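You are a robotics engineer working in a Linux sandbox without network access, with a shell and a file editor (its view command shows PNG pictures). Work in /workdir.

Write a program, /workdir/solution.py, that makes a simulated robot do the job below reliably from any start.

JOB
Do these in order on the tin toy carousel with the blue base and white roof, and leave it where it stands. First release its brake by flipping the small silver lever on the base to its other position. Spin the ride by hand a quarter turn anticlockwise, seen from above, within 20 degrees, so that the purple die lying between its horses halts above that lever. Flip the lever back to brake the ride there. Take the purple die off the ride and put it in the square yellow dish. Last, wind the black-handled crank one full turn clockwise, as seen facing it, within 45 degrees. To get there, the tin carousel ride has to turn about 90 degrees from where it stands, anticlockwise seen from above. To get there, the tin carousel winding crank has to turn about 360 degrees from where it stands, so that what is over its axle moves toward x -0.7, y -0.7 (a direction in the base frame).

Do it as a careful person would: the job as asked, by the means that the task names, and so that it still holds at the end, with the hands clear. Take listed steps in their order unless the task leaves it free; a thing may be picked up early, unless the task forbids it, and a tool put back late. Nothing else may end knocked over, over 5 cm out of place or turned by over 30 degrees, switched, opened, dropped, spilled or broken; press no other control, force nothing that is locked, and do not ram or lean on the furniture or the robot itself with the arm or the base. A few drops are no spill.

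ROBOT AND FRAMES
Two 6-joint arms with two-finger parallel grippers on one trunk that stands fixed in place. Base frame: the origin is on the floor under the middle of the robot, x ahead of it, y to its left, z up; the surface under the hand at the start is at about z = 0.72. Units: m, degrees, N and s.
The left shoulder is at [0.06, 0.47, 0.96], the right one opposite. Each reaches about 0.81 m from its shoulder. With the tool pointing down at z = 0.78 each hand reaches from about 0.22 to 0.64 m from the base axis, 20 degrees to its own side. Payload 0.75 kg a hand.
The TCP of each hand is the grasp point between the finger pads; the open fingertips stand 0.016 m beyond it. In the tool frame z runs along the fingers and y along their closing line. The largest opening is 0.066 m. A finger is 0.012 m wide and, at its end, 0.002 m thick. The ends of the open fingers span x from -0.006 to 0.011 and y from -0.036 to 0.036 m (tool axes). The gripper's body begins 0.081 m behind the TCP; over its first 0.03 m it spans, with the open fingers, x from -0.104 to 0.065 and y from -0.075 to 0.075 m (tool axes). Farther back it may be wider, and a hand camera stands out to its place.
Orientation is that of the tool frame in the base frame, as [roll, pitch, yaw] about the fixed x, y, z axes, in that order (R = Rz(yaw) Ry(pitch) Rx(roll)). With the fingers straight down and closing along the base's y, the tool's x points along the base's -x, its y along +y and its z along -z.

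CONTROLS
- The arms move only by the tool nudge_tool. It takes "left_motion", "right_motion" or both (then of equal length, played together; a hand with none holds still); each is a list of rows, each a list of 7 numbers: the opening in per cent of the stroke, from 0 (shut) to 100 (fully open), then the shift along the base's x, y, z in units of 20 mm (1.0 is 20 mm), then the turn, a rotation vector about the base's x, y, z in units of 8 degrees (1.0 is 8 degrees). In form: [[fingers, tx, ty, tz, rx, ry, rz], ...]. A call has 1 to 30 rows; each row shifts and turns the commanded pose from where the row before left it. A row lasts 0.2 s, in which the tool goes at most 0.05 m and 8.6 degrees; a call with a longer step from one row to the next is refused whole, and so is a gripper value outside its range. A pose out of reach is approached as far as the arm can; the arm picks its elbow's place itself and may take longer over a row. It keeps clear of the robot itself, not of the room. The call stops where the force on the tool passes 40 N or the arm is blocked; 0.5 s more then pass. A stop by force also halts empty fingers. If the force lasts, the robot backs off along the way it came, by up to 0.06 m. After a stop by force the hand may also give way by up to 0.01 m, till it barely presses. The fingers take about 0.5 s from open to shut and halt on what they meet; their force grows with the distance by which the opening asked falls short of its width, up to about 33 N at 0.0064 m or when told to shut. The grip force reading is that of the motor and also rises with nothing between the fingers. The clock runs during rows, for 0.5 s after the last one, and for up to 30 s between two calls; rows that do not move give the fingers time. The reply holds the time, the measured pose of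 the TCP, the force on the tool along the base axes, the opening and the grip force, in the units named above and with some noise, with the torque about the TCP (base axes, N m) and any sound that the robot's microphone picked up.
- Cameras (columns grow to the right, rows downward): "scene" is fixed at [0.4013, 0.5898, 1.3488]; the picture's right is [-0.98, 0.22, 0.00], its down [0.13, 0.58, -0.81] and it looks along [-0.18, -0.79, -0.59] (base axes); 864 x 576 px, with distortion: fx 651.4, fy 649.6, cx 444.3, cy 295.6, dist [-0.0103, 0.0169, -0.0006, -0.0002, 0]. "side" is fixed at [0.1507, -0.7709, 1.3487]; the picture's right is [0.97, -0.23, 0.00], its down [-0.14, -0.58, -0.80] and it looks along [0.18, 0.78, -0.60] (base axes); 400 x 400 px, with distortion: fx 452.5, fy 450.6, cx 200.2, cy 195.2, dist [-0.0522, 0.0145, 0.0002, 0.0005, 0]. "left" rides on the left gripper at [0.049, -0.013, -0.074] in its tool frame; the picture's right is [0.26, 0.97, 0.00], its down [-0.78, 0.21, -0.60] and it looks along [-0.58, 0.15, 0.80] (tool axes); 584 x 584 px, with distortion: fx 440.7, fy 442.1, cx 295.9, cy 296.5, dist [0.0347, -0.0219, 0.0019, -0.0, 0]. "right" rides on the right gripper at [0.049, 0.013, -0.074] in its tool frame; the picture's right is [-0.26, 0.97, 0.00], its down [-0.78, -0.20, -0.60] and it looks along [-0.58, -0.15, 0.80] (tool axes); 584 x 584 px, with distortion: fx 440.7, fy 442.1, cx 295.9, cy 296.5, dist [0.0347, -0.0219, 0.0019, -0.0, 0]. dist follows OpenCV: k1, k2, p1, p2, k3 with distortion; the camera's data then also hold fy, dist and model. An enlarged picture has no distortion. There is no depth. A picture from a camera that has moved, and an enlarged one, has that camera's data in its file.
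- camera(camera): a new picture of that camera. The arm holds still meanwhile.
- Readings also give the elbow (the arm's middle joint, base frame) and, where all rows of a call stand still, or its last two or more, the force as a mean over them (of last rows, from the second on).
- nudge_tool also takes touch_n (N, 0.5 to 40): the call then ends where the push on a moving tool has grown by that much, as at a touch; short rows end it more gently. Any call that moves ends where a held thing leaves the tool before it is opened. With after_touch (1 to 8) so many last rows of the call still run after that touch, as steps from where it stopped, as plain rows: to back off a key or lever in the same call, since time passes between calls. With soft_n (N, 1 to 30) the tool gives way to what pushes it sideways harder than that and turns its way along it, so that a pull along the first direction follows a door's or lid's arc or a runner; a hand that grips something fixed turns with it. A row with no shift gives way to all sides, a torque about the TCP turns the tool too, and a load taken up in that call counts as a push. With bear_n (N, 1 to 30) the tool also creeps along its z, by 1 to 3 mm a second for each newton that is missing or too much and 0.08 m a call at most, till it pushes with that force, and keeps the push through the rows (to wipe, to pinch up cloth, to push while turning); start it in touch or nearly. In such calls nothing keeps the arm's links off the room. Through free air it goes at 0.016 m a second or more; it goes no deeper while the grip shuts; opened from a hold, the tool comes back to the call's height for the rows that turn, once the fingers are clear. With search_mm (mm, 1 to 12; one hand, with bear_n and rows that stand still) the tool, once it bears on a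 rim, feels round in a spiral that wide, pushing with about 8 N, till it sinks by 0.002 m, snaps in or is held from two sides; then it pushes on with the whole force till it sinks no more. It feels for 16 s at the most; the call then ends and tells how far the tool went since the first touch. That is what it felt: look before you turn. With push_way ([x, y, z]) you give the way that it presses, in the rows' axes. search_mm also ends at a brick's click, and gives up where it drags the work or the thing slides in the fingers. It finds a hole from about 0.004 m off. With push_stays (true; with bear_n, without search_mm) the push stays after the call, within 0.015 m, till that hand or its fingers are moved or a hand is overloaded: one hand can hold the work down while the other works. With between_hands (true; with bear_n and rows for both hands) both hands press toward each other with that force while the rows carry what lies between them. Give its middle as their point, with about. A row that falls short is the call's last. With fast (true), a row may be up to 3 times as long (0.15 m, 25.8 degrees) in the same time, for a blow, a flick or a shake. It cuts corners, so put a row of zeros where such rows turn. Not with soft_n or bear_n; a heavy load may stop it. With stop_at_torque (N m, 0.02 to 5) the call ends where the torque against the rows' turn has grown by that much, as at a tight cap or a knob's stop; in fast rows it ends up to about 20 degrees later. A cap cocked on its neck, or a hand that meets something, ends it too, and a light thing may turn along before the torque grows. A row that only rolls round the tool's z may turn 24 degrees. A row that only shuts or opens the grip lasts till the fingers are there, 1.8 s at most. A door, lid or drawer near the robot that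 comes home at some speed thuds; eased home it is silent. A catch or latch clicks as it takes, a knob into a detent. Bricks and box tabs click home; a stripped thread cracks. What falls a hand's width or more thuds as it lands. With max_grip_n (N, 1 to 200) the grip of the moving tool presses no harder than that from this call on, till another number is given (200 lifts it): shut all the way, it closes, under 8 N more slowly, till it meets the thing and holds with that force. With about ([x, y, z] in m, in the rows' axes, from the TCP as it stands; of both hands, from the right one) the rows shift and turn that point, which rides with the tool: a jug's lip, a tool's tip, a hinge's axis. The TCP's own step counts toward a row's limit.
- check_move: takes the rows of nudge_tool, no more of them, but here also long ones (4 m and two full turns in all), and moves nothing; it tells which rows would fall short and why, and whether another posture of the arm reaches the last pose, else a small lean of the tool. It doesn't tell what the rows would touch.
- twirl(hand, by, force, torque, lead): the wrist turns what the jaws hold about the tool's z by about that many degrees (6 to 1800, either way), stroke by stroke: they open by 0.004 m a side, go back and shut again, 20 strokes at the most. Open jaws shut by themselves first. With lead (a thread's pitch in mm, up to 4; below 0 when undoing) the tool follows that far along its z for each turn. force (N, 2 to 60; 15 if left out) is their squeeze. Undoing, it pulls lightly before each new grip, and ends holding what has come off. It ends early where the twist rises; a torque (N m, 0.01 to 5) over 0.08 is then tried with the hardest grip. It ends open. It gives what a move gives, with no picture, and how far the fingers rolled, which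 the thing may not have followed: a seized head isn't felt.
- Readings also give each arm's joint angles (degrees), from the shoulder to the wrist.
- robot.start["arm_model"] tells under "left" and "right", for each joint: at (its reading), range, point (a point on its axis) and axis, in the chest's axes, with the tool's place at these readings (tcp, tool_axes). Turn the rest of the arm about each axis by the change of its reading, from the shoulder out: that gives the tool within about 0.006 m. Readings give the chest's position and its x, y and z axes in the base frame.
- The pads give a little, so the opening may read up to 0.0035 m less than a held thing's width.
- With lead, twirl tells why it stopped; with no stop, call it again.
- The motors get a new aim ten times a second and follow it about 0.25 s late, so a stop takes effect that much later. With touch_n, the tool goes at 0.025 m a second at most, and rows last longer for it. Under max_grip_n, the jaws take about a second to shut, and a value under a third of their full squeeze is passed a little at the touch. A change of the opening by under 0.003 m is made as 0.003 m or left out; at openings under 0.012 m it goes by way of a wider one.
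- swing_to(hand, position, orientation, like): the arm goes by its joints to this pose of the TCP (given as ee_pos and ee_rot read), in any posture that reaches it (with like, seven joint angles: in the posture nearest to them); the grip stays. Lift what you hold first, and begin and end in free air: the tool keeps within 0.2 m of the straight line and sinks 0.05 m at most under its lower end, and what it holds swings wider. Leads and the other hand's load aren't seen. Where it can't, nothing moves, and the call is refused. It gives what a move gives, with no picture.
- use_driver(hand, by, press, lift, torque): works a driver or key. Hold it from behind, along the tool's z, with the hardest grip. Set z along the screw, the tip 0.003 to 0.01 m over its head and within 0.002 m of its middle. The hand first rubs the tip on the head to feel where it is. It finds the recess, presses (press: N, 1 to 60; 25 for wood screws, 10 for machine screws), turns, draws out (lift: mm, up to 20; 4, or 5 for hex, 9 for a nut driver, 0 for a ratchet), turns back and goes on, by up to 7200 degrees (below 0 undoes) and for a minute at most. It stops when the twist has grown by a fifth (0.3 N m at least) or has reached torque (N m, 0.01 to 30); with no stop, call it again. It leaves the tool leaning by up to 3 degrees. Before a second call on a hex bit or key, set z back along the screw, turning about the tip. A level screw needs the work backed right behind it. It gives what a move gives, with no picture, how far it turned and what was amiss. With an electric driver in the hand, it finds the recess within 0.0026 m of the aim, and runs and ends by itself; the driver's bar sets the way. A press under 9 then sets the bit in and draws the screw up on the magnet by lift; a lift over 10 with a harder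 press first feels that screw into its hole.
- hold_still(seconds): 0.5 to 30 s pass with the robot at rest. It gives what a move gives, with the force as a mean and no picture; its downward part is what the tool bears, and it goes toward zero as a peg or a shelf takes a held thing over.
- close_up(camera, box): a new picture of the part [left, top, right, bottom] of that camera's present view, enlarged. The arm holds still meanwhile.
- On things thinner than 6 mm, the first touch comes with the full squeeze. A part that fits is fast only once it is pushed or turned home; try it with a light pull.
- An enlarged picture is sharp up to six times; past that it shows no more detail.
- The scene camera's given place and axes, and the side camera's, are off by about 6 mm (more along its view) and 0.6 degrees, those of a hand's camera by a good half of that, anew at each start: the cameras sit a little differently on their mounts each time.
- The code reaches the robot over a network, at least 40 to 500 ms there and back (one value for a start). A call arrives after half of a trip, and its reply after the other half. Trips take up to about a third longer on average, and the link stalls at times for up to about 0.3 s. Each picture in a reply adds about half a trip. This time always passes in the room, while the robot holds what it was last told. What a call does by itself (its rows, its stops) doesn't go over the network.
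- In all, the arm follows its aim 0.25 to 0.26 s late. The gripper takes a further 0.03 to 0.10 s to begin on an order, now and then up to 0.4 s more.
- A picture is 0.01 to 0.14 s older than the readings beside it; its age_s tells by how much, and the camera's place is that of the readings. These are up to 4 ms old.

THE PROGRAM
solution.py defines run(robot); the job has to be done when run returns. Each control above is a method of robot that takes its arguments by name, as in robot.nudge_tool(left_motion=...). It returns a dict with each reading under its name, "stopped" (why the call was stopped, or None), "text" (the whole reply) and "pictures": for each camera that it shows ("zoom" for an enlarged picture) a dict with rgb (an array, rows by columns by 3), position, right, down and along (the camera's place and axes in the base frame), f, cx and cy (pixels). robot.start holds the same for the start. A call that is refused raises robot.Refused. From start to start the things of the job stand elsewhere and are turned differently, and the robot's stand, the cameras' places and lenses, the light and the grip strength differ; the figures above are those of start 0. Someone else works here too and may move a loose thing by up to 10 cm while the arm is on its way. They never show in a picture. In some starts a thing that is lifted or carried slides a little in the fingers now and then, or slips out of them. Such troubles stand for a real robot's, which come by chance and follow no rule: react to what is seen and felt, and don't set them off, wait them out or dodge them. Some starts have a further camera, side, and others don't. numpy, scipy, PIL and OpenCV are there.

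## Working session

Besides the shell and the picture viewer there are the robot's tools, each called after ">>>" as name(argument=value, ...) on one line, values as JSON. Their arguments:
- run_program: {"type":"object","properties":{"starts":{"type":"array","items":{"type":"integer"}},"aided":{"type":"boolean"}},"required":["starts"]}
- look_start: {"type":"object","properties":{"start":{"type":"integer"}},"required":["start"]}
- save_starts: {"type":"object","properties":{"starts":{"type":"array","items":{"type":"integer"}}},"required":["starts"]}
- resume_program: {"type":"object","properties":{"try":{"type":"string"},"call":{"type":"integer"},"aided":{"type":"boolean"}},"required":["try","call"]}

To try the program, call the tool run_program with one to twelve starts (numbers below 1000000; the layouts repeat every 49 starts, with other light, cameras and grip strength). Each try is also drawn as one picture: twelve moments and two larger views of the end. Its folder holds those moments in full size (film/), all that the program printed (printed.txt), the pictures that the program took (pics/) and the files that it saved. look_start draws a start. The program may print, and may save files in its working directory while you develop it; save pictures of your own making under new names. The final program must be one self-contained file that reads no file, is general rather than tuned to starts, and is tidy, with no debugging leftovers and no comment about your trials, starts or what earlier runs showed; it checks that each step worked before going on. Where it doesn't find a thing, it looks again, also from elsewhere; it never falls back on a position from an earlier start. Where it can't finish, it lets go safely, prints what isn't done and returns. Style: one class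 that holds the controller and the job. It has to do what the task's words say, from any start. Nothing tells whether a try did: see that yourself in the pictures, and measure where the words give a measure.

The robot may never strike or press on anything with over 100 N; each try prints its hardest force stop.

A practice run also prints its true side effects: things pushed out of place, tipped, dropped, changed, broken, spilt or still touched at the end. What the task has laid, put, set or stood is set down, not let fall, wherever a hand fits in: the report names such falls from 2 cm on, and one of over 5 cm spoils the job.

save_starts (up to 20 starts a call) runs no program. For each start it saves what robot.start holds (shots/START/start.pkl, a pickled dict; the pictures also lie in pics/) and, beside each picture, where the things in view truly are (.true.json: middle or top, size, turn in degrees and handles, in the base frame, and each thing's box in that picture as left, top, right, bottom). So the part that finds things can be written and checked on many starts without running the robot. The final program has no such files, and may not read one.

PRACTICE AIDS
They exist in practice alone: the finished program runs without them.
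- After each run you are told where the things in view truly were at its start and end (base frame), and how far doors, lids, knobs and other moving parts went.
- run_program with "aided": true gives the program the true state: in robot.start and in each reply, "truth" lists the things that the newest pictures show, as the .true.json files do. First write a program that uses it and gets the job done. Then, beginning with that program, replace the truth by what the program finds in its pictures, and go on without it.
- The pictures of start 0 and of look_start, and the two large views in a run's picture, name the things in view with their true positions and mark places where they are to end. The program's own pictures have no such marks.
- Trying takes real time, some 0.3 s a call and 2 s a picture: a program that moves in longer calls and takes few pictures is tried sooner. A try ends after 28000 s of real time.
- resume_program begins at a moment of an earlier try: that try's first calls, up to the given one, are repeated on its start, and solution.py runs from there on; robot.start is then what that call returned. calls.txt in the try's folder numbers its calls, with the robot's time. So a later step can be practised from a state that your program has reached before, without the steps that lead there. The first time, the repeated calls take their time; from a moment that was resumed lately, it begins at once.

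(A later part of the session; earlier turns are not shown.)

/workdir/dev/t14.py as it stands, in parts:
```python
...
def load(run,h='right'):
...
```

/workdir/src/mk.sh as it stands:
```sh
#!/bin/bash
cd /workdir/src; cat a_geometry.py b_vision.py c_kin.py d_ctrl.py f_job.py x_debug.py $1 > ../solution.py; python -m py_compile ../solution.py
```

```bash
cd /workdir; cat src/f_job.py
```

```text
    def ready(self, arm):
        """Makes sure that the arm has had a look at the whole carousel since it was last located."""
        if not (self.located and arm.calibrated):
            self.survey(arm)

    # ------------------------------------------------------------ holding the carousel

    def steady(self, arm):
        """Presses the shut fingertips on the rim of the base: lever and crank are stiff enough to shift the toy."""
        distances, plans = self.surroundings(arm), []
        azimuths, sign = ((125, 135), -1) if arm is self.left else ((205, 215, 225), 1)
        for azimuth, aside, pitch, roll in grid(azimuths, (0, 15, 30), (35, 45), (-90, 90)):
            press = pad_pose(polar(0.122, azimuth, RIM_Z), azimuth + 180 + sign * aside, pitch, roll, 0)
            poses = [frame(polar(0.05, azimuth, 0.03)) @ press, frame(0.01 * Z) @ press, press]
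            merit = min(0.02, self.hand_room(distances, poses, 0)[0]) - 0.00005 * (aside + abs(azimuth - azimuths[0]))
            plans.append(SimpleNamespace(poses=poses, opening=0.0, merit=merit))
        plan = self.choose(arm, plans)
        self.begin(arm, plan)
        self.look(arm)
        arm.way_out = plan.poses[1::-1]
        self.glide(arm, plan.poses[1], 0.003)
        self.look(arm)
        self.glide(arm, frame(0.002 * Z) @ plan.poses[2])
        if not self.follow(arm, [plan.poses[2]] * 3, np.outer((-7, -14, -20), Z)):
            raise Unfinished("the press on the rim was stopped")
        if np.linalg.norm((self.tool(arm) - plan.poses[2])[:3, 3]) > 0.008:
            raise Unfinished("the fingertips have missed the rim")

    # ------------------------------------------------------------ the lever

    @staticmethod
    def lever_plan(goal, heading, pitch):
        """A finger's pad lifts the lever from below; the back of the shut fingers presses it down.

        The hand is twisted till the pad lies level along the lever, so that it meets the lever's very end.
        """
        way = np.sign(goal)
        opening, aside = (0.04, 0.02) if way > 0 else (0.0, 0.007)
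        twist = np.degrees(np.arctan(np.sin(np.radians(pitch)) / np.tan(np.radians(heading))))

        def pose(angle, gap=0.0, back=0.0):
            corner = apply(lever_frame(angle), (-0.0275 if way > 0 else -0.025, -0.005 * (way > 0), -way * (0.0025 + gap)))
            return pad_pose(corner, heading, pitch, -90 - twist, 0.012) @ frame((0, aside, -back))

        return SimpleNamespace(opening=opening, pose=pose, poses=[
            frame(0.04 * Z) @ pose(-goal, 0.006, 0.08), pose(-goal, 0.006, 0.035), pose(-goal, 0.006), pose(goal)])

    def flip_lever(self, goal):
        arm, way = self.right, np.sign(goal)
        distances, plans = self.surroundings(arm), []
        for heading, pitch in grid(range(35, 70, 5), range(23, 42, 3)):
            plan = self.lever_plan(goal, heading, pitch)
            body, tips = self.hand_room(distances, plan.poses, plan.opening)
            slant = -plan.poses[2][:3, 2] @ lever_frame(-LEVER_SWING)[:3, 2]
            plan.merit, plan.name = min(body, 0.016) + min(tips, 0.008) - 0.025 * slant, (heading, pitch, body, tips)
            plans.append(plan)
        plan = self.choose(arm, plans)
        self.begin(arm, plan)
        self.look(arm)
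        arm.way_out = plan.poses[1::-1]
        self.glide(arm, plan.poses[1], 0.003)
        self.look(arm)
        self.glide(arm, plan.poses[2], spacing=0.006)
        for push in range(2, 32, 2):
            angle = np.degrees(np.arcsin(np.clip((self.tool(arm) - plan.pose(0))[2, 3] / 0.025, -1, 1)))
            if angle * way > 15 or "click" in self.reply.get("heard", ""):
                break
            angle = np.clip(angle + 10 * way, -20, 20)
            self.follow(arm, [plan.pose(angle)], [way * push * lever_frame(min(angle * way, 0) * way)[:3, 2]])
        self.lever = goal
        arm.way_out = [plan.pose(goal, 0.007), plan.pose(goal, 0.007, 0.04), plan.poses[0]]
        self.back_out(arm)
        self.doubt(0.003, 1.5)

    def set_lever(self, goal):
        """Tells whether the lever is at that angle afterwards."""
        for arm in (self.left, self.right) if goal > 0 else (self.right,):
            self.ready(arm)
        if self.lever != goal:
            if goal > 0:
                self.steady(self.left)
            self.flip_lever(goal)
            self.back_out(self.left)
            self.survey(self.right)
        return self.lever == goal

    # ------------------------------------------------------------ the ride

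    def drag_roof(self, degrees):
        """Turns the ride with the shut fingertips resting on its roof."""
        arm, radius, height = self.right, 0.095, 0.268
        middle = azimuth_of(apply(inverse(self.toy()), arm.points[1]))
        start, distances, plans = middle - degrees / 2, self.surroundings(arm), []
        for aside, pitch, roll in grid((-25, 0, 25), (25, 40, 55), (0, -90, 90, 180)):
            def pose(angle, lift=0.0, axes=(middle + 180 + aside, pitch, roll)):
                return pad_pose(polar(radius, start + angle, height + lift), *axes, 0)

            poses = [pose(0, 0.045), pose(0), pose(degrees / 2), pose(degrees), pose(degrees, 0.045)]
            merit = min(0.03, self.hand_room(distances, poses, 0)[0]) - 0.0001 * abs(pitch - 40)
            plans.append(SimpleNamespace(pose=pose, poses=poses, opening=0.0, merit=merit, name=(aside, pitch, roll)))
        plan = self.choose(arm, plans)
        self.begin(arm, plan)
        arm.way_out = [plan.poses[0]]
        self.glide(arm, plan.pose(0, 0.015), 0.004)
        self.follow(arm, [plan.pose(0, lift) for lift in (0.01, 0.005, 0, -0.004)], np.outer((0, 0, -1, -2), Z))
        tip = pad_point(self.tool(arm), 0)
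        first, turned, lift = azimuth_of(tip), 0.0, tip[2] - height - 0.001
        self.doubt(0.001, 0.5, 0.05 * abs(degrees) + 2)
        for _ in range(8):
            angles = turned + np.linspace(0.25, 1, 4) * np.clip(degrees - turned, -22, 22)
            arm.way_out = [plan.pose(angles[-1], 0.045)]
            going = self.follow(arm, [plan.pose(angle, lift) for angle in angles], [-4 * Z] * 4)
            turned = wrapped(azimuth_of(pad_point(self.tool(arm), 0)) - first)
            if not going or (degrees - turned) * np.sign(degrees) < 2.5:
                break
        self.state[self.RIDE] += turned
        arm.way_out = [frame(0.045 * Z) @ self.tool(arm)]
        self.back_out(arm)

    def turn_ride(self):
        """Tells whether the ride stands a quarter turn on, as far toward having the die over the lever as that allows."""
        goal = self.first_ride + 90
        self.ready(self.right)
        for _ in range(4):
            if abs(goal - self.ride) < 4:
                return True
            self.drag_roof(np.clip(goal - self.ride, -100, 100))
            view = self.survey(self.right)
            die = spot(view, DIE, DECK_Z + DIE_SIDE / 2, self.on_deck, self.solids())
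            if die is not None:
                rest = wrapped(180 - azimuth_of(die[:3, 3])) + self.ride - self.first_ride - 90
                goal = self.first_ride + 90 + np.clip(rest, -8, 8)
        return abs(self.first_ride + 90 - self.ride) < 13

    # ------------------------------------------------------------ the die

    @staticmethod
    def on_deck(point):
        return np.hypot(*point[:2]) < RIM_R

    def on_table(self, point):
        x, y, _ = apply(self.toy(), point)
        return np.hypot(*point[:2]) > DRUM_R and 0.17 < x < 0.74 and abs(y) < 0.65

    def in_dish(self, point):
        return self.dish is not None and np.abs(apply(inverse(self.dish), point)[:2]).max() < DISH_SIDE / 2

    def spot_die(self, view, near=None):
        """The die on the ride, on the table or in the dish; with near, only within a few centimetres of that pose."""
        for height, place in ((DECK_Z, self.on_deck), (0.001, self.on_table)):
            def allowed(point, place=place):
                return place(point) and (near is None or np.linalg.norm(point - near[:3, 3]) < 0.04)

            die = spot(view, DIE, height + DIE_SIDE / 2, allowed, self.solids())
            if die is not None:
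                return die
        return None

    def spot_dish(self, view):
        return spot(view, DISH, 0, self.on_table, self.solids())

    def table_views(self, cameras, places):
        """Pictures of the table: by those fixed cameras, then by the hands' cameras at the places and all around."""
        for camera in cameras:
            yield self.take_view(camera)
        around = [apply(inverse(self.toy()), (x, y, TABLE_Z))
                  for x, y in ((0.42, -0.32), (0.3, -0.1), (0.62, -0.3), (0.3, -0.48), (0.32, 0.15), (0.5, 0.32))]
        for place in list(places) + around:
            arm = self.right if apply(self.toy(), place)[1] < 0.1 else self.left
            self.park(arm.other)
            if self.face(arm, place * (1, 1, 0), 0.3, range(90, 271, 30), (50, 70)):
                yield self.take_view(arm.hand)

    def find_dish(self):
        for view in self.table_views(self.fixed_cameras, [] if self.dish is None else [self.dish[:3, 3]]):
            dish = self.spot_dish(view)
            if dish is not None:
                self.dish = dish
                return
        raise Unfinished("the dish isn't to be seen")

    def find_die(self):
        """Looks for the die where it was last known to be, then on the ride, then all over the table."""
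        def views():
            if self.die is not None and not self.on_deck(self.die[:3, 3]):
                yield from islice(self.table_views([], [self.die[:3, 3]]), 1)
            yield self.survey(self.right)
            yield from self.table_views(self.fixed_cameras, [])
            yield self.survey(self.left)

        for view in views():
            die = self.spot_die(view)
            if die is not None:
                self.die, dish = die, self.spot_dish(view)
                self.dish = self.dish if dish is None else dish
                return
        raise Unfinished("the die isn't to be seen")

    def die_plan(self, heading, pitch, depth):
        """On the ride the hand comes in level between two horses; on the table it comes down along its fingers."""
        centre = self.die[:3, 3]
        slant = np.radians(wrapped(heading - azimuth_of(self.die[:3, 0]), 90))
        opening = DIE_SIDE * (np.cos(slant) + abs(np.sin(slant))) + (0.011 if self.on_deck(centre) else 0.018)

        def pose(back):
            grasp = pad_pose(self.die[:3, 3] + 0.0015 * Z, heading, pitch, 0, depth)
            if self.on_deck(centre):
                return frame(polar(-back, heading, 0.1 * back)) @ grasp
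            return grasp @ frame(-back * Z)

        far = max(0.06, 0.155 - np.hypot(*centre[:2]))
        return SimpleNamespace(opening=opening, pose=pose, far=far, slant=abs(slant), depth=depth, name=(heading, pitch, depth),
                               poses=[pose(back) for back in (far, 0.04, 0.02, 0.01, 0)])

    def plan_pick(self, arm):
        centre, distances, plans = self.die[:3, 3], self.surroundings(arm), []
        if self.on_deck(centre):
            gap = azimuth_of(centre) - wrapped(azimuth_of(centre) - self.ride, 90)
            choices = grid(gap + 180 + np.arange(-36, 37, 4), (19, 23, 27), (0.006, 0.009))
        else:
            choices = grid(azimuth_of(self.die[:3, 0]) + np.arange(0, 360, 15), (50, 65, 80), [0.006])
        for choice in choices:
            plan = self.die_plan(*choice)
            body, tips = self.hand_room(lambda points: np.minimum(distances(points), self.dish_distance(points)),
                                        plan.poses, plan.opening)
            plan.merit = min(body, 0.009) + 2 * min(tips, 0.003) + 0.5 * plan.depth - 0.005 * plan.slant
            plan.name += (body, tips)
            if min(body, tips) > -0.004:
                plans.append(plan)
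        return self.choose(arm, plans)

    def dish_distance(self, points):
        """Distances from the wall of the dish."""
        local = apply(inverse(self.dish), points)
        section = np.c_[np.abs(local[:, :2]).max(1), local[:, 2]]
        return box_distance(section, (DISH_SIDE / 2 - 0.006, -1), (DISH_SIDE / 2, DISH_HEIGHT))

    def pick_die(self):
        """Takes the die with the hand that gets at it best, and returns that arm."""
        options = []
        for arm, bonus in ((self.right, 0.008), (self.left, 0)):
            plan = self.plan_pick(arm)
            if plan:
                options.append((plan.score + bonus, arm, plan))
        if not options:
            raise Unfinished("no hand gets at the die")
        _, arm, plan = max(options, key=lambda option: option[0])
        self.ready(arm)
        self.park(arm.other)
        self.begin(arm, plan)
        arm.way_out = [plan.pose(plan.far)]
        planned, seen = self.die, False
        for back, tolerance in ((0.04, 0.003), (0.018, 0.002), (0, 0.0015)):
            view = self.look(arm) if self.on_deck(planned[:3, 3]) else self.take_view(arm.hand)
            die = self.spot_die(view, self.die)
            if die is not None:
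                self.die, seen = die, True
            if np.linalg.norm((self.die - planned)[:3, 3]) > 0.015 or (back == 0 and not seen):
                raise Unfinished("the die isn't where it was")
            self.glide(arm, plan.pose(back), tolerance, 0.006)
        self.grip(arm, 0)
        arm.depth, arm.way_out = plan.depth, [frame(0.004 * Z) @ plan.pose(0), plan.pose(plan.far + 0.01)]
        if not self.holds_die(arm):
            self.grip(arm, plan.opening)
        self.back_out(arm)
        if not self.holds_die(arm):
            raise Unfinished("the die isn't in the fingers")
        return arm

    @staticmethod
    def holds_die(arm):
        return arm.opening == 0 and 0.011 < arm.width < 0.028

    def plan_set_down(self, arm, points):
        distances, plans = self.surroundings(arm), []
        for point in points:
            for heading, pitch in grid(range(-90, 91, 15), (45, 55, 65, 75)):
                pose = pad_pose(point + (0, 0, DIE_SIDE * 0.8), heading, pitch, 0, arm.depth)
                poses = [frame(0.06 * Z) @ pose, pose]
                body = self.hand_room(lambda spots: np.minimum(distances(spots), self.dish_distance(spots)), poses, 0.035)[0]
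                if body > 0.006:
                    plans.append(SimpleNamespace(poses=poses, opening=0, merit=min(body, 0.025), point=point, name=(heading, pitch, body)))
        return self.choose(arm, plans)

    def dish_below(self, arm):
        """Tells whether the hand's camera shows the floor of the dish around its middle."""
        view = self.take_view(arm.hand)
        floor = [polar(radius, azimuth, DISH_FLOOR) for radius in (0.02, 0.035) for azimuth in range(0, 360, 10)]
        die = placed(frame(pad_point(self.tool(arm), arm.depth)), [(None, 2 * DIE[0][1])])
        pixels = in_sight(view, apply(self.dish, floor), die)
        view.result = (len(pixels), np.mean(sample(view.maps["yellow"], pixels) > 0.4))
        return len(pixels) > 10 and np.mean(sample(view.maps["yellow"], pixels) > 0.4) > 0.9

    def set_down(self, arm, plan):
        """Lowers the die from the plan's first pose and lets go of it."""
        arm.way_out = [plan.poses[0]]
        self.follow(arm, straight(self.tool(arm), frame(0.008 * Z) @ plan.poses[1]))
        self.follow(arm, straight(self.tool(arm), plan.poses[1], 0.004))
        self.die = frame(pad_point(self.tool(arm), arm.depth))
        self.grip(arm, min(arm.width + 0.016, 0.04))
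        self.back_out(arm)

    def lay_aside(self, arm):
        """Lays the die on the table in front of the robot, where both hands reach it."""
        points = [apply(inverse(self.toy()), (x, y, TABLE_Z)) for x, y in grid((0.3, 0.34), (-0.1, -0.05, 0))]
        points = [point * (1, 1, 0) for point in points if not self.in_dish(point)]
        plan = self.plan_set_down(arm, sorted(points, key=lambda point: -min(np.hypot(*point[:2]), 0.22))[:2])
        self.begin(arm, plan)
        self.set_down(arm, plan)

    def deliver_die(self, arm):
        for _ in range(3):
            plan = self.plan_set_down(arm, [apply(self.dish, DISH_FLOOR * Z)])
            if plan is None:
                return self.lay_aside(arm)
            self.begin(arm, plan)
            if not self.holds_die(arm):
                self.die = frame(pad_point(self.tool(arm), 0) * (1, 1, 0))
                raise Unfinished("the die has slipped out")
            if self.dish_below(arm):
                return self.set_down(arm, plan)
            self.find_dish()
        raise Unfinished("the dish isn't under the hand")

    def move_die(self):
        """Tells whether the die is seen to lie in the dish."""
        for arm in self.arms.values():
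            if self.holds_die(arm):
                self.deliver_die(arm)
        if self.dish is None:
            self.find_dish()
        for _ in range(3):
            self.find_die()
            if self.in_dish(self.die[:3, 3]):
                return True
            self.deliver_die(self.pick_die())
        return False

    # ------------------------------------------------------------ the crank

    def plan_crank(self, arm):
        distances, plans, angle = self.surroundings(arm, crank=False), [], self.crank
        for lean, pitch in grid((-20, 0, 20), (55, 60, 65)):
            def pose(angle, back=0.0, axes=(crank_frame(0) @ turn(X, lean) @ tool_pose(0 * X, 180, pitch))[:3, :3]):
                point = apply(crank_frame(angle), (0.173, 0, -CRANK_THROW))
                return frame(point, axes) @ frame((-PAD_X, 0, 0.01 - TIP_Z - back))

            poses = [pose(angle, 0.08)] + [pose(angle + more) for more in (0, 90, 180, 270)]
            merit = min(0.025, self.hand_room(distances, poses, 0.036)[0])
            plans.append(SimpleNamespace(pose=pose, poses=poses, opening=0.036, merit=merit, name=(lean, pitch)))
        return self.choose(arm, plans)

    def turn_crank(self, goal):
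        """Grips the handle and leads it round, pushing as hard as it takes to keep up."""
        arm = self.left
        plan = self.plan_crank(arm)
        self.begin(arm, plan)
        self.look(arm)
        arm.way_out = [plan.poses[0]]
        self.glide(arm, plan.pose(self.crank, 0.035), 0.003)
        self.look(arm)
        self.glide(arm, plan.pose(self.crank), 0.003, 0.006)
        self.grip(arm, 0, self.CRANK_GRIP)
        push, stalls = 4.0, 0
        try:
            while goal - self.crank > 4 and stalls < 6 and arm.width > 0.014:
                before = self.crank
                angles = before + np.linspace(0.25, 1, 4) * min(24, goal - before)
                self.follow(arm, [plan.pose(angle) for angle in angles], [-push * crank_frame(angle)[:3, 1] for angle in angles])
                if arm.width > 0.014:
                    _, y, z = apply(inverse(crank_frame(before)), pad_point(self.tool(arm), 0.01))
                    self.state[self.CRANK] += np.degrees(np.arctan2(-y, -z))
                push = np.clip(push + 0.2 * (angles[-1] - self.crank - 3), 0, 20)
                stalls = stalls + 1 if self.crank < before + 2 else 0
                self.note('crank', push)
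        finally:
            self.follow(arm, [self.tool(arm)], [0 * Z])
            self.grip(arm, plan.opening)
            arm.way_out = [self.tool(arm) @ frame(-0.07 * Z)]
            self.doubt(0.003, 1.5, 0.5, 10)

    CRANK_GRIP = 15

    def wind_crank(self):
        """Tells whether the crank is seen to stand one turn on."""
        goal = self.first_crank + 360
        for arm in (self.right, self.left):
            self.ready(arm)
        if goal - self.crank > 20:
            self.steady(self.right)
            self.turn_crank(goal)
            for arm in (self.left, self.right):
                self.back_out(arm)
            self.survey(self.left)
        return abs(goal - self.crank) <= 20

    # ------------------------------------------------------------ the job

    def inspect(self):
        """Notes how the carousel stands before anything is done."""
        self.survey(self.left)
        self.first_lever, self.first_ride, self.first_crank = self.lever, self.ride, self.crank
        return True

    def run(self):
        steps = [("finding the carousel", self.inspect),
                 ("releasing the brake", lambda: self.set_lever(-self.first_lever)),
                 ("turning the ride", self.turn_ride),
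                 ("braking the ride", lambda: self.set_lever(self.first_lever)),
                 ("putting the die in the dish", self.move_die),
                 ("winding the crank", self.wind_crank)]
        while steps and self.setbacks < 6:
            try:
                self.note('step', steps[0][0])
                if not steps[0][1]():
                    raise Unfinished("it hasn't come out right")
                steps, self.setbacks = steps[1:], 0
            except (Unfinished, self.robot.Refused) as problem:
                print(f"Setback in {steps[0][0]}: {problem}")
                self.setbacks += 1
                self.recover()
        self.finish()
        print("Not done: " + ", ".join(name for name, _ in steps) if steps else "The job is done.")

    def recover(self):
        for arm in (self.left, self.right):
            self.back_out(arm)
        self.left.calibrated = self.right.calibrated = False
        self.doubt(0.005, 2)

    def finish(self):
        """Lays down what is still held and takes both hands clear."""
        for arm in self.arms.values():
            for action in ([self.lay_aside] if self.holds_die(arm) else []) + [self.park]:
                try:
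                    action(arm)
                except (Unfinished, self.robot.Refused) as problem:
                    print(f"While clearing away: {problem}")

    def note(self, *words):
        pass
```

```bash
cd /workdir; cat src/x_debug.py; cat dev/tr.sh dev/vv.py dev/core.py; cat mk.sh; dev/tr.sh 17 0 winding | grep -v "^ glide" | head -120
```

```text
# ================================================================ debug
import pickle,time,traceback
np.set_printoptions(precision=4,suppress=True,linewidth=170)
LOG=open('trace.txt','w')
def say(*a): print(*a,file=LOG,flush=True)
def draw(view,solids,im=None):
    if im is None: im=view.rgb[:,:,::-1].copy()
    sol=placed(inverse(view.pose),[(c or 'x',v) for c,v in solids])
    for e in outlines(view,sol,3):
        for u in e.pixels.round().astype(int): im[u[1],u[0]]=(0,255,0) if e.colour!='x' else (255,255,0)
    return im
class Spy:
    def __init__(s,robot):
        s.r=robot; s.start=robot.start; s.Refused=robot.Refused; s.tr={}; s.n=0; s.log=[]; s.keep(robot.start)
    def keep(s,r):
        for t in r.get('truth',[]): s.tr[t['name']]=t
    def __getattr__(s,k):
        def call(**kw):
            try: r=getattr(s.r,k)(**kw)
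            except s.Refused as e: say('   REFUSED',k,str(e)[:300]); raise
            s.n+=1; s.keep(r)
            s.log.append((k,kw,{a:b for a,b in r.items() if a!='pictures'}))
            if r.get('stopped'): say('   STOPPED',s.n,r['stopped'][:110])
            if r.get('heard'): say('   HEARD',s.n,r['heard'])
            return r
        return call
    def truth(s):
        try: return '| T lev %.0f ride %.1f crank %.0f c %s y %.0f'%(s.tr['tin carousel brake lever']['now'],s.tr['tin carousel ride']['now'],s.tr['tin carousel winding crank']['now'],s.tr['tin carousel ride']['centre'][:2],s.tr['tin carousel']['yaw']+135)
        except KeyError: return ''
class Dev(CarouselJob):
    def __init__(s,robot):
        s.views={}; s.last_view=None
        super().__init__(Spy(robot))
    def take_view(s,camera):
        v=super().take_view(camera); s.last_view=v; v.n=s.robot.n; s.views[v.n]=(camera,v.pose,v.covers,s.lever,s.ride,s.crank,dict(s.robot.tr),s.toy()); s.snap(v); return v
    def look(s,arm):
        before=s.tool(arm)
        try: return super().look(arm)
        finally:
            w=s.last_view; d=step_between(before,s.tool(arm)); s.views[w.n]=(arm.hand,w.pose,w.covers,s.lever,s.ride,s.crank,dict(s.robot.tr),s.toy())
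            say(' look',s.robot.n,arm.hand[0],'m %.2f h %d'%(w.result.match,w.result.hits),'jump',(d[:3]*1e3).round(1),'%.1f'%np.degrees(np.linalg.norm(d[3:])),'ride %.1f crank %.0f yaw %.1f'%(s.ride,s.crank,s.state[3]),s.robot.truth())
            s.snap(w)
    def read_parts(s,v):
        try: super().read_parts(v)
        except Unfinished: say('  parts failed',v.lever_scores,v.crank_scores.max()); raise
        say('  parts lever',s.lever,v.lever_scores.round(2),'crank %.2f/%.2f'%(v.crank_scores.max(),np.median(v.crank_scores)),'ride %.2f/%.2f'%(v.ride_scores.max(),np.median(v.ride_scores)),np.round(v.quarter_scores,1))
    def spot_die(s,v,near=None):
        d=super().spot_die(v,near); t=s.robot.tr.get('game die')
        if d is None: say('  die none',v.n)
        else:
            say('  die',v.n,(d[:3,3]*1e3).round(1),'yaw %.0f'%(azimuth_of(d[:3,0])%90),'' if t is None else 'T %s yaw %.0f'%((apply(inverse(s.toy()),t['centre'])*1e3).round(0),(t['yaw']-s.state[3])%90)); s.snap(v,placed(d,DIE))
        return d
    def spot_dish(s,v):
        d=super().spot_dish(v); t=s.robot.tr.get('finished badge dish')
        if d is None: say('  dish none',v.n)
        else: say('  dish',v.n,(d[:3,3]*1e3).round(1),'' if t is None else 'T %s'%(apply(inverse(s.toy()),t['centre'])*1e3).round(0)); s.snap(v,placed(d,DISH))
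        return d
    def dish_below(s,arm):
        r=super().dish_below(arm); say('  below',r,s.last_view.result); s.snap(s.last_view,placed(s.dish,DISH)); return r
    def choose(s,arm,plans):
        t=time.process_time(); p=super().choose(arm,plans)
        say('  plan',arm.hand[0],len(plans),'%.1fs'%(time.process_time()-t),None if p is None else '%s merit %.1f score %.1f q %s'%(np.array(getattr(p,'name',())),p.merit*1e3,p.score*1e3,np.degrees(p.joints).round()))
        return p
    def glide(s,arm,pose,*a,**k):
        n=s.robot.n
        try: super().glide(arm,pose,*a,**k)
        finally: say('  glide',n,s.robot.n,arm.hand[0],'err',(step_between(pose,s.tool(arm))[:3]*1e3).round(1),s.forces(arm),s.robot.truth())
    def follow(s,arm,poses,pushes=None):
        r=super().follow(arm,poses,pushes)
        if pushes is not None: say('  push',s.robot.n,arm.hand[0],'%.0f'%np.linalg.norm(pushes[-1]),'err',(step_between(poses[-1],s.tool(arm))[:3]*1e3).round(0),s.forces(arm),s.robot.truth())
        return r
    def grip(s,arm,*a,**k):
        super().grip(arm,*a,**k); say('  grip',s.robot.n,arm.hand[0],s.forces(arm))
    def forces(s,arm): return 'F %s w %.1f g %.0f'%(np.round(s.reply[arm.hand+'_force']),arm.width*1e3,s.reply[arm.hand+'_grip_force'])
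    def note(s,*w):
        if w[0]=='step': say('STEP',s.robot.n,w[1])
        else: say('     ',w[0],'%.0f'%s.crank,'hold',np.round(s.reply['right_force']))
    def recover(s):
        say('SETBACK',s.robot.n,traceback.format_exc().strip().split('\n')[-1]); super().recover()
        if s.robot.n>300: s.setbacks=9
    def snap(s,w,extra=()):
        w.extra=getattr(w,'extra',[])+list(extra)
        im=draw(w,s.solids()+w.extra)
        cv2.putText(im,'%d'%w.n,(5,25),0,0.8,(0,255,255),2); cv2.imwrite('v%03d.jpg'%w.n,im)
def run(robot):
    j=Dev(robot)
    try: exp(j)
    finally: pickle.dump(j.robot.log,open('log.pkl','wb')); pickle.dump(j.views,open('views.pkl','wb')); print('cpu %.0f'%time.process_time())
#!/bin/bash
# tr.sh RUN START [from-step]
f=$(printf "/workdir/runs/%03d_start%s/trace.txt" $1 $2)
sed -n "/STEP.*${3:-finding}/,/STEP.*${4:-zzzz}/p" $f | sed -E 's/ +/ /g; s/\. / /g; s/\.\]/]/g; s/\[ /[/g; s/-0 /0 /g' | cut -c1-150
from lib import *
import sys,os
d=glob.glob(f'/workdir/runs/{int(sys.argv[1]):03d}_{os.environ.get("S","") and "start"+os.environ["S"] or "*"}')[0]
fs=sorted(glob.glob(d+'/**/v[0-9]*.jpg',recursive=True))
if len(sys.argv)>4: fs=[f for f in fs if int(f.split('/v')[-1][:3]) in map(int,sys.argv[4:])]
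w=int(sys.argv[3]); ims=[cv2.imread(f) for f in fs]
ims=[cv2.resize(i,(w,w*i.shape[0]//i.shape[1]),interpolation=cv2.INTER_AREA) for i in ims]
cv2.imwrite('/workdir/dev/o.png',mont(ims,int(sys.argv[2])))
import sys,pickle,numpy as np
src=''.join(open('/workdir/src/'+f).read() for f in sys.argv_files) if hasattr(sys,'argv_files') else ''.join(open('/workdir/src/'+f).read() for f in ('a_geometry.py','b_vision.py','c_kin.py','d_ctrl.py','f_job.py'))
exec(compile(src,'core','exec'))
np.set_printoptions(precision=4,suppress=True,linewidth=190)
import lib
def job(s,place=True):
    j=CarouselJob(SimpleNamespace(start=lib.load_start(s)))
    if place: j.state[:2]=lib.truth(s)['tin carousel ride']['centre'][:2]
    return j
STEP 201 winding the crank
 plan l 30 0.0s [] merit 91.2 score 88.8 q [84 8 124 -67 44 115]
 look 207 l m 0.76 h 300 jump [0 0.5 -0.4] 0.2 ride 91.4 crank -1 yaw -0.3 | T lev 0 ride 93.0 crank 0 c [0.524, 0.001] y 0
 parts lever -25 [0.66 0.18] crank 0.64/0.00 ride 0.47/0.33 [9.6 0 -5 -2 ]
 look 208 l m 0.75 h 300 jump [-0.3 0.2 -0.5] 0.1 ride 91.5 crank -1 yaw -0.3 | T lev 0 ride 93.0 crank 0 c [0.524, 0.001] y 0
 plan r 36 0.0s [] merit 20.0 score 17.8 q [66 23 118 -102 34 41]
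 grip 209 r F [1 0 -9] w 0.0 g 26
 look 212 r m 0.80 h 89 jump [-0.4 1 -1.6] 0.1 ride 91.6 crank -1 yaw -0.3 | T lev 0 ride 93.0 crank 0 c [0.524, 0.001] y 0
 look 216 r m 0.70 h 72 jump [0.5 0.9 -1 ] 0.2 ride 91.7 crank -1 yaw -0.3 | T lev 0 ride 93.0 crank 0 c [0.524, 0.001] y 0
 push 220 r 20 err [0 -1 0] F [3 1 30] w 0.0 g 26 | T lev 0 ride 93.0 crank 0 c [0.524, 0.001] y 0
 plan l 9 0.1s [20 65] merit 22.9 score 20.0 q [32 24 115 54 30 126]
 grip 221 l F [0 -2 5] w 36.0 g 0
 look 224 l m 0.92 h 70 jump [0.4 1.7 0 ] 0.5 ride 91.7 crank -1 yaw -0.5 | T lev 0 ride 93.0 crank 0 c [0.524, 0.001] y 0
 look 227 l m 0.98 h 82 jump [0.5 0.6 -0.3] 0.2 ride 91.7 crank -1 yaw -0.6 | T lev 0 ride 93.0 crank 0 c [0.524, 0.001] y 0
 grip 229 l F [-13 11 9] w 21.3 g 12
 push 230 l 4 err [-6 -8 -1] F [-6 -13 -14] w 21.5 g 14 | T lev 0 ride 93.0 crank 5 c [0.524, 0.002] y 0
 crank 7 hold [4 3 31]
 push 231 l 7 err [-2 -5 -1] F [-6 -8 -11] w 21.5 g 13 | T lev 0 ride 93.0 crank 16 c [0.525, 0.001] y 0
 crank 23 hold [5 3 29]
 push 232 l 8 err [-2 -5 -3] F [-4 -11 -19] w 21.3 g 16 | T lev 0 ride 93.0 crank 28 c [0.525, 0.001] y 0
 crank 38 hold [4 2 31]
 push 233 l 9 err [2 -2 -0] F [-2 -5 -19] w 21.5 g 15 | T lev 0 ride 93.0 crank 46 c [0.525, 0.001] y 0
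 crank 62 hold [3 1 30]
 push 234 l 8 err [4 1 -2] F [18 -12 -25] w 21.0 g 14 | T lev 0 ride 93.0 crank 64 c [0.525, 0.001] y 0
 crank 83 hold [2 0 33]
 STOPPED 235 stopped in row 6 (left hand): the held thing left the tool; the commanded pose is now the measured one
 push 235 l 8 err [0 -6 10] F [-1 0 -1] w 0.5 g 0 | T lev 0 ride 93.0 crank 73 c [0.525, 0.001] y 0
 crank 83 hold [-1 -4 1]
 push 236 l 0 err [-1 1 -1] F [-7 3 -1] w 0.5 g 0 | T lev 0 ride 93.0 crank 73 c [0.525, 0.001] y 0
 grip 237 l F [5 -2 -1] w 35.5 g 0
 grip 244 l F [11 -8 -7] w 65.5 g 0
 plan l 30 0.0s [] merit 91.2 score 89.7 q [84 8 124 -67 43 115]
 look 247 l m 0.73 h 288 jump [-2 -2.8 0 ] 0.3 ride 91.9 crank 73 yaw -1.0 | T lev 0 ride 93.0 crank 73 c [0.525, 0.001] y 0
 parts lever -25 [0.6 0.11] crank 0.65/0.00 ride 0.45/0.31 [9.7 0 -5.2 -1.8]
 look 248 l m 0.73 h 290 jump [-0.1 -0.2 0.1] 0.1 ride 92.1 crank 73 yaw -1.0 | T lev 0 ride 93.0 crank 73 c [0.525, 0.001] y 0
SETBACK 248 <run_path>.Unfinished: it hasn't come out right
STEP 248 winding the crank
 grip 251 r F [1 -2 -8] w 66.0 g 0
 plan r 30 0.0s [] merit 86.9 score 85.1 q [92 29 106 -79 78 -10]
 look 254 r m 0.85 h 244 jump [-0.5 -0.6 0.8] 0.7 ride 92.2 crank 73 yaw -1.3 | T lev 0 ride 93.0 crank 73 c [0.525, 0.001] y 0
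 parts lever -25 [0.54 0.23] crank 0.56/0.00 ride 0.64/0.36 [8.9 0 -4.5 -1.2]
 look 255 r m 0.84 h 242 jump [-0.7 0.4 0.1] 0.1 ride 92.3 crank 73 yaw -1.3 | T lev 0 ride 93.0 crank 73 c [0.525, 0.001] y 0
 plan l 30 0.0s [] merit 90.5 score 88.0 q [84 7 125 -68 42 114]
 look 260 l m 0.75 h 297 jump [0.9 0.6 -0.3] 0.3 ride 92.3 crank 73 yaw -1.2 | T lev 0 ride 93.0 crank 73 c [0.525, 0.001] y 0
 parts lever -25 [0.67 0.16] crank 0.63/0.00 ride 0.45/0.30 [9.8 0 -5.1 -1.8]
 look 261 l m 0.75 h 295 jump [-1 -0.6 -0.7] 0.3 ride 92.4 crank 73 yaw -1.2 | T lev 0 ride 93.0 crank 73 c [0.525, 0.001] y 0
 plan r 36 0.0s [] merit 20.1 score 17.9 q [67 23 117 -100 34 40]
 grip 262 r F [2 2 -5] w 0.0 g 26
 look 265 r m 0.77 h 106 jump [0 0.8 -0.3] 0.2 ride 92.3 crank 73 yaw -1.2 | T lev 0 ride 93.0 crank 73 c [0.525, 0.001] y 0
 look 270 r m 0.71 h 70 jump [1.2 -0.1 -0.5] 0.1 ride 92.4 crank 73 yaw -1.2 | T lev 0 ride 93.0 crank 73 c [0.526, 0.001] y 0
 push 275 r 20 err [1 -2 -0] F [2 -3 33] w 0.0 g 26 | T lev 0 ride 93.0 crank 73 c [0.526, 0.001] y 0
 plan l 9 0.0s [20 60] merit 24.7 score 20.0 q [25 21 117 59 32 116]
 grip 276 l F [-1 -5 4] w 35.5 g 0
 look 279 l m 0.83 h 82 jump [0.5 -0.1 0.6] 0.3 ride 92.4 crank 73 yaw -1.2 | T lev 0 ride 93.0 crank 73 c [0.526, 0.001] y 0
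 look 281 l m 0.98 h 99 jump [0.6 0.3 0 ] 0.3 ride 92.4 crank 73 yaw -1.2 | T lev 0 ride 93.0 crank 73 c [0.526, 0.001] y 0
 grip 283 l F [-7 5 8] w 21.5 g 13
 push 284 l 4 err [-1 2 -7] F [10 -9 -16] w 21.0 g 16 | T lev 0 ride 93.0 crank 82 c [0.525, 0.003] y 0
 crank 86 hold [2 -3 34]
 push 285 l 6 err [0 3 -10] F [16 -7 -23] w 21.0 g 16 | T lev 0 ride 93.0 crank 88 c [0.525, 0.003] y 0
 crank 94 hold [1 -4 33]
 push 286 l 8 err [2 5 -7] F [19 -4 -21] w 21.5 g 17 | T lev 0 ride 92.9 crank 98 c [0.525, 0.003] y 0
 crank 105 hold [1 -4 32]
 push 287 l 10 err [4 7 -3] F [10 8 -14] w 21.3 g 16 | T lev 0 ride 92.9 crank 110 c [0.525, 0.003] y 0
 crank 119 hold [0 -6 34]
 push 288 l 12 err [7 10 -4] F [18 10 -14] w 21.0 g 15 | T lev 0 ride 92.9 crank 116 c [0.524, 0.003] y 0
 crank 126 hold [-2 -6 34]
 push 289 l 14 err [6 10 -4] F [20 13 -12] w 21.3 g 16 | T lev 0 ride 93.0 crank 121 c [0.524, 0.003] y 1
 crank 133 hold [-1 -6 34]
 push 290 l 17 err [-1 0 6] F [16 11 -2] w 21.7 g 16 | T lev 0 ride 92.9 crank 154 c [0.523, 0.003] y 1
 crank 161 hold [-2 -5 34]
 push 291 l 16 err [-9 -7 1] F [20 -2 -3] w 21.7 g 15 | T lev 0 ride 92.9 crank 194 c [0.523, 0.004] y 2
 crank 202 hold [-2 -5 34]
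 push 292 l 12 err [-13 -2 -12] F [10 -3 7] w 17.5 g 15 | T lev 0 ride 92.9 crank 223 c [0.523, 0.004] y 2
 crank 250 hold [-1 -4 32]
 push 293 l 7 err [-13 -5 -6] F [-15 5 13] w 16.0 g 15 | T lev 0 ride 92.9 crank 253 c [0.523, 0.004] y 2
 crank 280 hold [1 -2 31]
 push 294 l 5 err [-12 -8 -3] F [-17 -1 13] w 15.0 g 16 | T lev 0 ride 93.0 crank 270 c [0.525, 0.001] y -1
 crank 298 hold [1 -3 31]
 push 295 l 5 err [-10 -8 -2] F [-19 -2 12] w 14.5 g 14 | T lev 0 ride 93.1 crank 279 c [0.528, -0.003] y -4
 crank 311 hold [1 -4 30]
 push 296 l 7 err [-5 -7 -0] F [-19 -2 11] w 14.5 g 14 | T lev 0 ride 93.1 crank 283 c [0.531, -0.004] y -7
 crank 324 hold [0 -2 30]
 push 297 l 8 err [5 5 -4] F [-13 1 8] w 15.0 g 16 | T lev 0 ride 93.3 crank 290 c [0.536, 0.0] y -12
 crank 359 hold [0 2 4]
 push 298 l 0 err [0 0 -0] F [-8 7 10] w 15.0 g 16 | T lev 0 ride 93.3 crank 290 c [0.537, 0.0] y -12
 grip 299 l F [-12 5 14] w 34.5 g 0
 grip 305 l F [8 -7 -10] w 66.0 g 0
 plan l 30 0.0s [] merit 91.3 score 89.6 q [84 7 125 -68 43 114]
 look 310 l m 0.65 h 247 jump [-15.3 -16 -0.3] 2.9 ride 92.1 crank 385 yaw -4.4 | T lev 0 ride 93.3 crank 290 c [0.537, 0.0] y -12
 parts failed [0 0] 0.25326752018284154
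SETBACK 310 <run_path>.Unfinished: the lever or the crank isn't to be seencat: mk.sh: No such file or directory
```

```bash
cd /workdir/src; cat mk.sh e0.py e11.py; sed -n 125,136p d_ctrl.py; cat ../dev/lib.py | head -60; python3 -c "
import pickle;s=pickle.load(open('/workdir/shots/0/start.pkl','rb'));print(s['arm_model']['left']['range'])"
```

```text
#!/bin/bash
cd /workdir/src; cat a_geometry.py b_vision.py c_kin.py d_ctrl.py f_job.py x_debug.py $1 > ../solution.py; python -m py_compile ../solution.py
def exp(j): j.run()
def exp(j):
    c=j.robot.tr['tin carousel ride']['centre']; j.state[:2]=c[:2]
    R,L=j.arms['right'],j.arms['left']
    for a in (R,L): j.swing(a,j.PARK)
    arm=L
    mid=apply(j.toy(),[0,0,.11])
    print(j.face(L,mid,.38,(150,165,180),(20,30))); j.show(L,'face'); j.look(L)
    print(j.face(R,mid,.36,(200,215),(15,25))); j.look(R)
    def mk(az,aside,p,roll):
        def pose(lift=0,out=0): return j.toy()@tool_pose(polar(.122+out,az,RIM_Z+lift),az+180+aside,p,roll)@frame((-.003,0,-.016))
        return SimpleNamespace(pose=pose,name=(az,aside,p,roll),poses=[pose(.03,.05),pose(.01),pose(0)])
    plans=[mk(az,a,p,r) for az in (205,220) for a in (0,20) for p in (35,45,55) for r in (0,90,-90,180)]
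    merit,hp,q=j.choose(R,plans,lambda plan,path:min(.02,*[j.room(R,x,0)[0] for x in path])-0.0001*plan.name[0]+.0002*plan.name[2]-.002*abs(np.sin(np.radians(plan.name[3]+90))))
    print(merit,hp.name,np.degrees(q).round())
    j.grip(R,0); j.travel(R,q); j.look(R); j.glide(R,hp.pose(.008),tolerance=.002); j.look(R); j.glide(R,hp.pose(.002),tolerance=.002); j.show(R,'over',hp.pose())
    q=solve(R,hp.pose(),j.true_joints(R))
    j.follow(R,[q,q,q],[-7*Z,-14*Z,-20*Z]); j.show(R,'press',hp.pose()); print(j.robot.truth()); j.look(R)
    def make(p,lean,roll):
        axes=(crank_frame(0)@turn(X,lean)@tool_pose((0,0,0),180,p,roll))[:3,:3]
        def pose(a,back=0):
            return j.toy()@frame(apply(crank_frame(a),(0.175,0,-CRANK_THROW)),axes)@frame((-0.003,0,-0.007-back))
        return SimpleNamespace(pose=pose,name=(p,lean,roll),poses=[pose(0,.1),pose(0),pose(90),pose(180),pose(270)])
    plans=[make(p,l,0) for p in (55,60,65) for l in (-20,)]
    merit,plan,q=j.choose(L,plans,lambda plan,path:min(.025,*[j.room(L,x,.034,False)[0] for x in path[::3]]))
    print(merit,plan.name,np.degrees(q).round())
    j.grip(L,.036); j.travel(L,q); j.look(L)
    j.glide(L,plan.pose(0,.04),tolerance=.003); j.look(L)
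    j.glide(L,plan.pose(0,0),.006,tolerance=.002); j.show(L,'at',plan.pose(0)); j.look(L)
    j.grip(L,0,max_grip_n=15); j.show(L,'grip',plan.pose(0)); print(j.reply['left_grip_force'])
    def where():
        p=apply(inverse(j.toy()@crank_frame(0)),apply(j.tool(L),(0.003,0,0.007)))
        return np.degrees(np.arctan2(-p[1],-p[2])),np.hypot(p[1],p[2]),p[0]
    ang=0
    for k in range(14):
        a,r,x=where(); ang+=wrapped(a-ang)
        print('   a %.1f r %.1f x %.1f'%(ang,r*1e3,x*1e3),j.robot.truth()[22:])
        if ang>352: break
        As=np.linspace(ang,min(360,ang+30),5)[1:]
        path=track(L,[plan.pose(a) for a in As],j.true_joints(L))
        j.follow(L,path,[6*-(j.toy()@crank_frame(a))[:3,1] for a in As])
        print(j.robot.n,'F',L.force,'w',L.width,j.reply['left_grip_force'],'lag',np.degrees(L.command-L.joints).round(1))
        if L.width<.01: break
        if k%3==1: j.crank=j.robot.tr['tin carousel winding crank']['now']; j.snap(j.take_view('left'))
    j.grip(L,.036); j.glide(L,plan.pose(0,.1),tolerance=.02); j.crank=0; j.look(L)
    j.show(R,'end',hp.pose()); j.glide(R,hp.pose(.03,.05),tolerance=.02); j.look(R)

    def glide(self, arm, pose, tolerance=0.002, spacing=0.01):
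        """Moves the tool along a straight line and corrects what is left of the way."""
        for poses in [straight(self.tool(arm), pose, spacing)] + [[pose]] * 3:
            if not self.follow(arm, poses):
                raise Unfinished(f"the {arm.hand} hand was stopped")
            error = step_between(self.tool(arm), pose)
            distance = np.linalg.norm(error[:3])
            if distance < tolerance and np.linalg.norm(error[3:]) < 0.01 + 5 * tolerance:
                return
        if distance > tolerance + 0.004:
            raise Unfinished(f"the {arm.hand} hand is held back")
import pickle, json, glob, numpy as np, cv2
from scipy.spatial.transform import Rotation as Rot
def load_start(s): return pickle.load(open(f'/workdir/shots/{s}/start.pkl','rb'))
def truth(s):
    th={}
    for f in glob.glob(f'/workdir/shots/{s}/pics/*.true.json'):
        for t in json.load(open(f))['things']: th[t['name']]=t
    return th
def load_pic(path):
    p=json.load(open(path.replace('.png','.json')))
    p={k:(np.array(v) if isinstance(v,list) else v) for k,v in p.items()}
    p['rgb']=cv2.imread(path)[:,:,::-1].copy()
    return p
def camR(p): return np.array([p['right'],p['down'],p['along']]).T
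def proj(p,X):
    X=np.asarray(X,float)
    d=(X-p['position'])@camR(p)
    x=d[...,0]/d[...,2]; y=d[...,1]/d[...,2]
    if 'dist' in p:
        k1,k2,p1,p2,k3=p['dist']; r2=x*x+y*y; s=1+k1*r2+k2*r2*r2+k3*r2**3
        x,y=x*s+2*p1*x*y+p2*(r2+2*x*x), y*s+p1*(r2+2*y*y)+2*p2*x*y
    return np.stack([p['cx']+p['f']*x,p['cy']+p.get('fy',p['f'])*y],-1)
def ray(p,uv):
    uv=np.asarray(uv,float).reshape(-1,1,2)
    K=np.array([[p['f'],0,p['cx']],[0,p.get('fy',p['f']),p['cy']],[0,0,1]])
    n=cv2.undistortPoints(uv,K,np.array(p.get('dist',np.zeros(5)),float)).reshape(-1,2)
    d=np.c_[n,np.ones(len(n))]@camR(p).T
    return d/np.linalg.norm(d,axis=1,keepdims=True)
def onz(p,uv,z):
    d=ray(p,uv); return p['position']+d*((z-p['position'][2])/d[:,2])[:,None]
def circ(c,r,z,n=72,a0=0):
    a=a0+np.linspace(0,2*np.pi,n+1)
    return np.c_[c[0]+r*np.cos(a),c[1]+r*np.sin(a),np.full(n+1,z)]
def draw(im,p,X,col,s=1,closed=False):
    u=(proj(p,X)+0.5)*s-0.5
    cv2.polylines(im,[np.round(u*16).astype(np.int32)],closed,col,1,cv2.LINE_AA,4)
def mont(ims,cols,w=None):
    if w: ims=[cv2.resize(i,(w,int(i.shape[0]*w/i.shape[1])),interpolation=cv2.INTER_AREA) for i in ims]
    H=max(i.shape[0] for i in ims); W=max(i.shape[1] for i in ims)
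    ims=[np.pad(i,((0,H-i.shape[0]),(0,W-i.shape[1]),(0,0))) for i in ims]
    while len(ims)%cols: ims.append(np.zeros_like(ims[0]))
    return np.vstack([np.hstack(ims[i:i+cols]) for i in range(0,len(ims),cols)])
[[-175.0, 175.0], [-104.0, 70.0], [0.0, 0.0], [2.0, 178.0], [-175.0, 175.0], [-105.0, 126.0], [-175.0, 175.0]]
```

```bash
cd /workdir/dev; S=0 python3 vv.py 17 4 400 112 114 116 147 207 227 281 310; ls ../runs/017_start0 | head -80 | tr '\n' ' '; ls ../runs/017_start0/pics | head -8
```

```text
calls.txt film film.png log.pkl pics printed.txt solution.py trace.txt v003.jpg v006.jpg v007.jpg v012.jpg v013.jpg v017.jpg v019.jpg v027.jpg v031.jpg v049.jpg v050.jpg v067.jpg v068.jpg v082.jpg v083.jpg v089.jpg v091.jpg v103.jpg v104.jpg v105.jpg v107.jpg v108.jpg v112.jpg v114.jpg v116.jpg v126.jpg v127.jpg v129.jpg v130.jpg v132.jpg v133.jpg v135.jpg v136.jpg v138.jpg v139.jpg v141.jpg v147.jpg v151.jpg v152.jpg v153.jpg v154.jpg v156.jpg v158.jpg v163.jpg v166.jpg v170.jpg v174.jpg v178.jpg v179.jpg v183.jpg v186.jpg v187.jpg v188.jpg v189.jpg v192.jpg v196.jpg v201.jpg v207.jpg v208.jpg v212.jpg v216.jpg v224.jpg v227.jpg v247.jpg v248.jpg v254.jpg v255.jpg v260.jpg v261.jpg v265.jpg v270.jpg v279.jpg 000_left.json
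000_left.png
000_right.json
000_right.png
000_scene.json
000_scene.png
000_side.json
000_side.png
```

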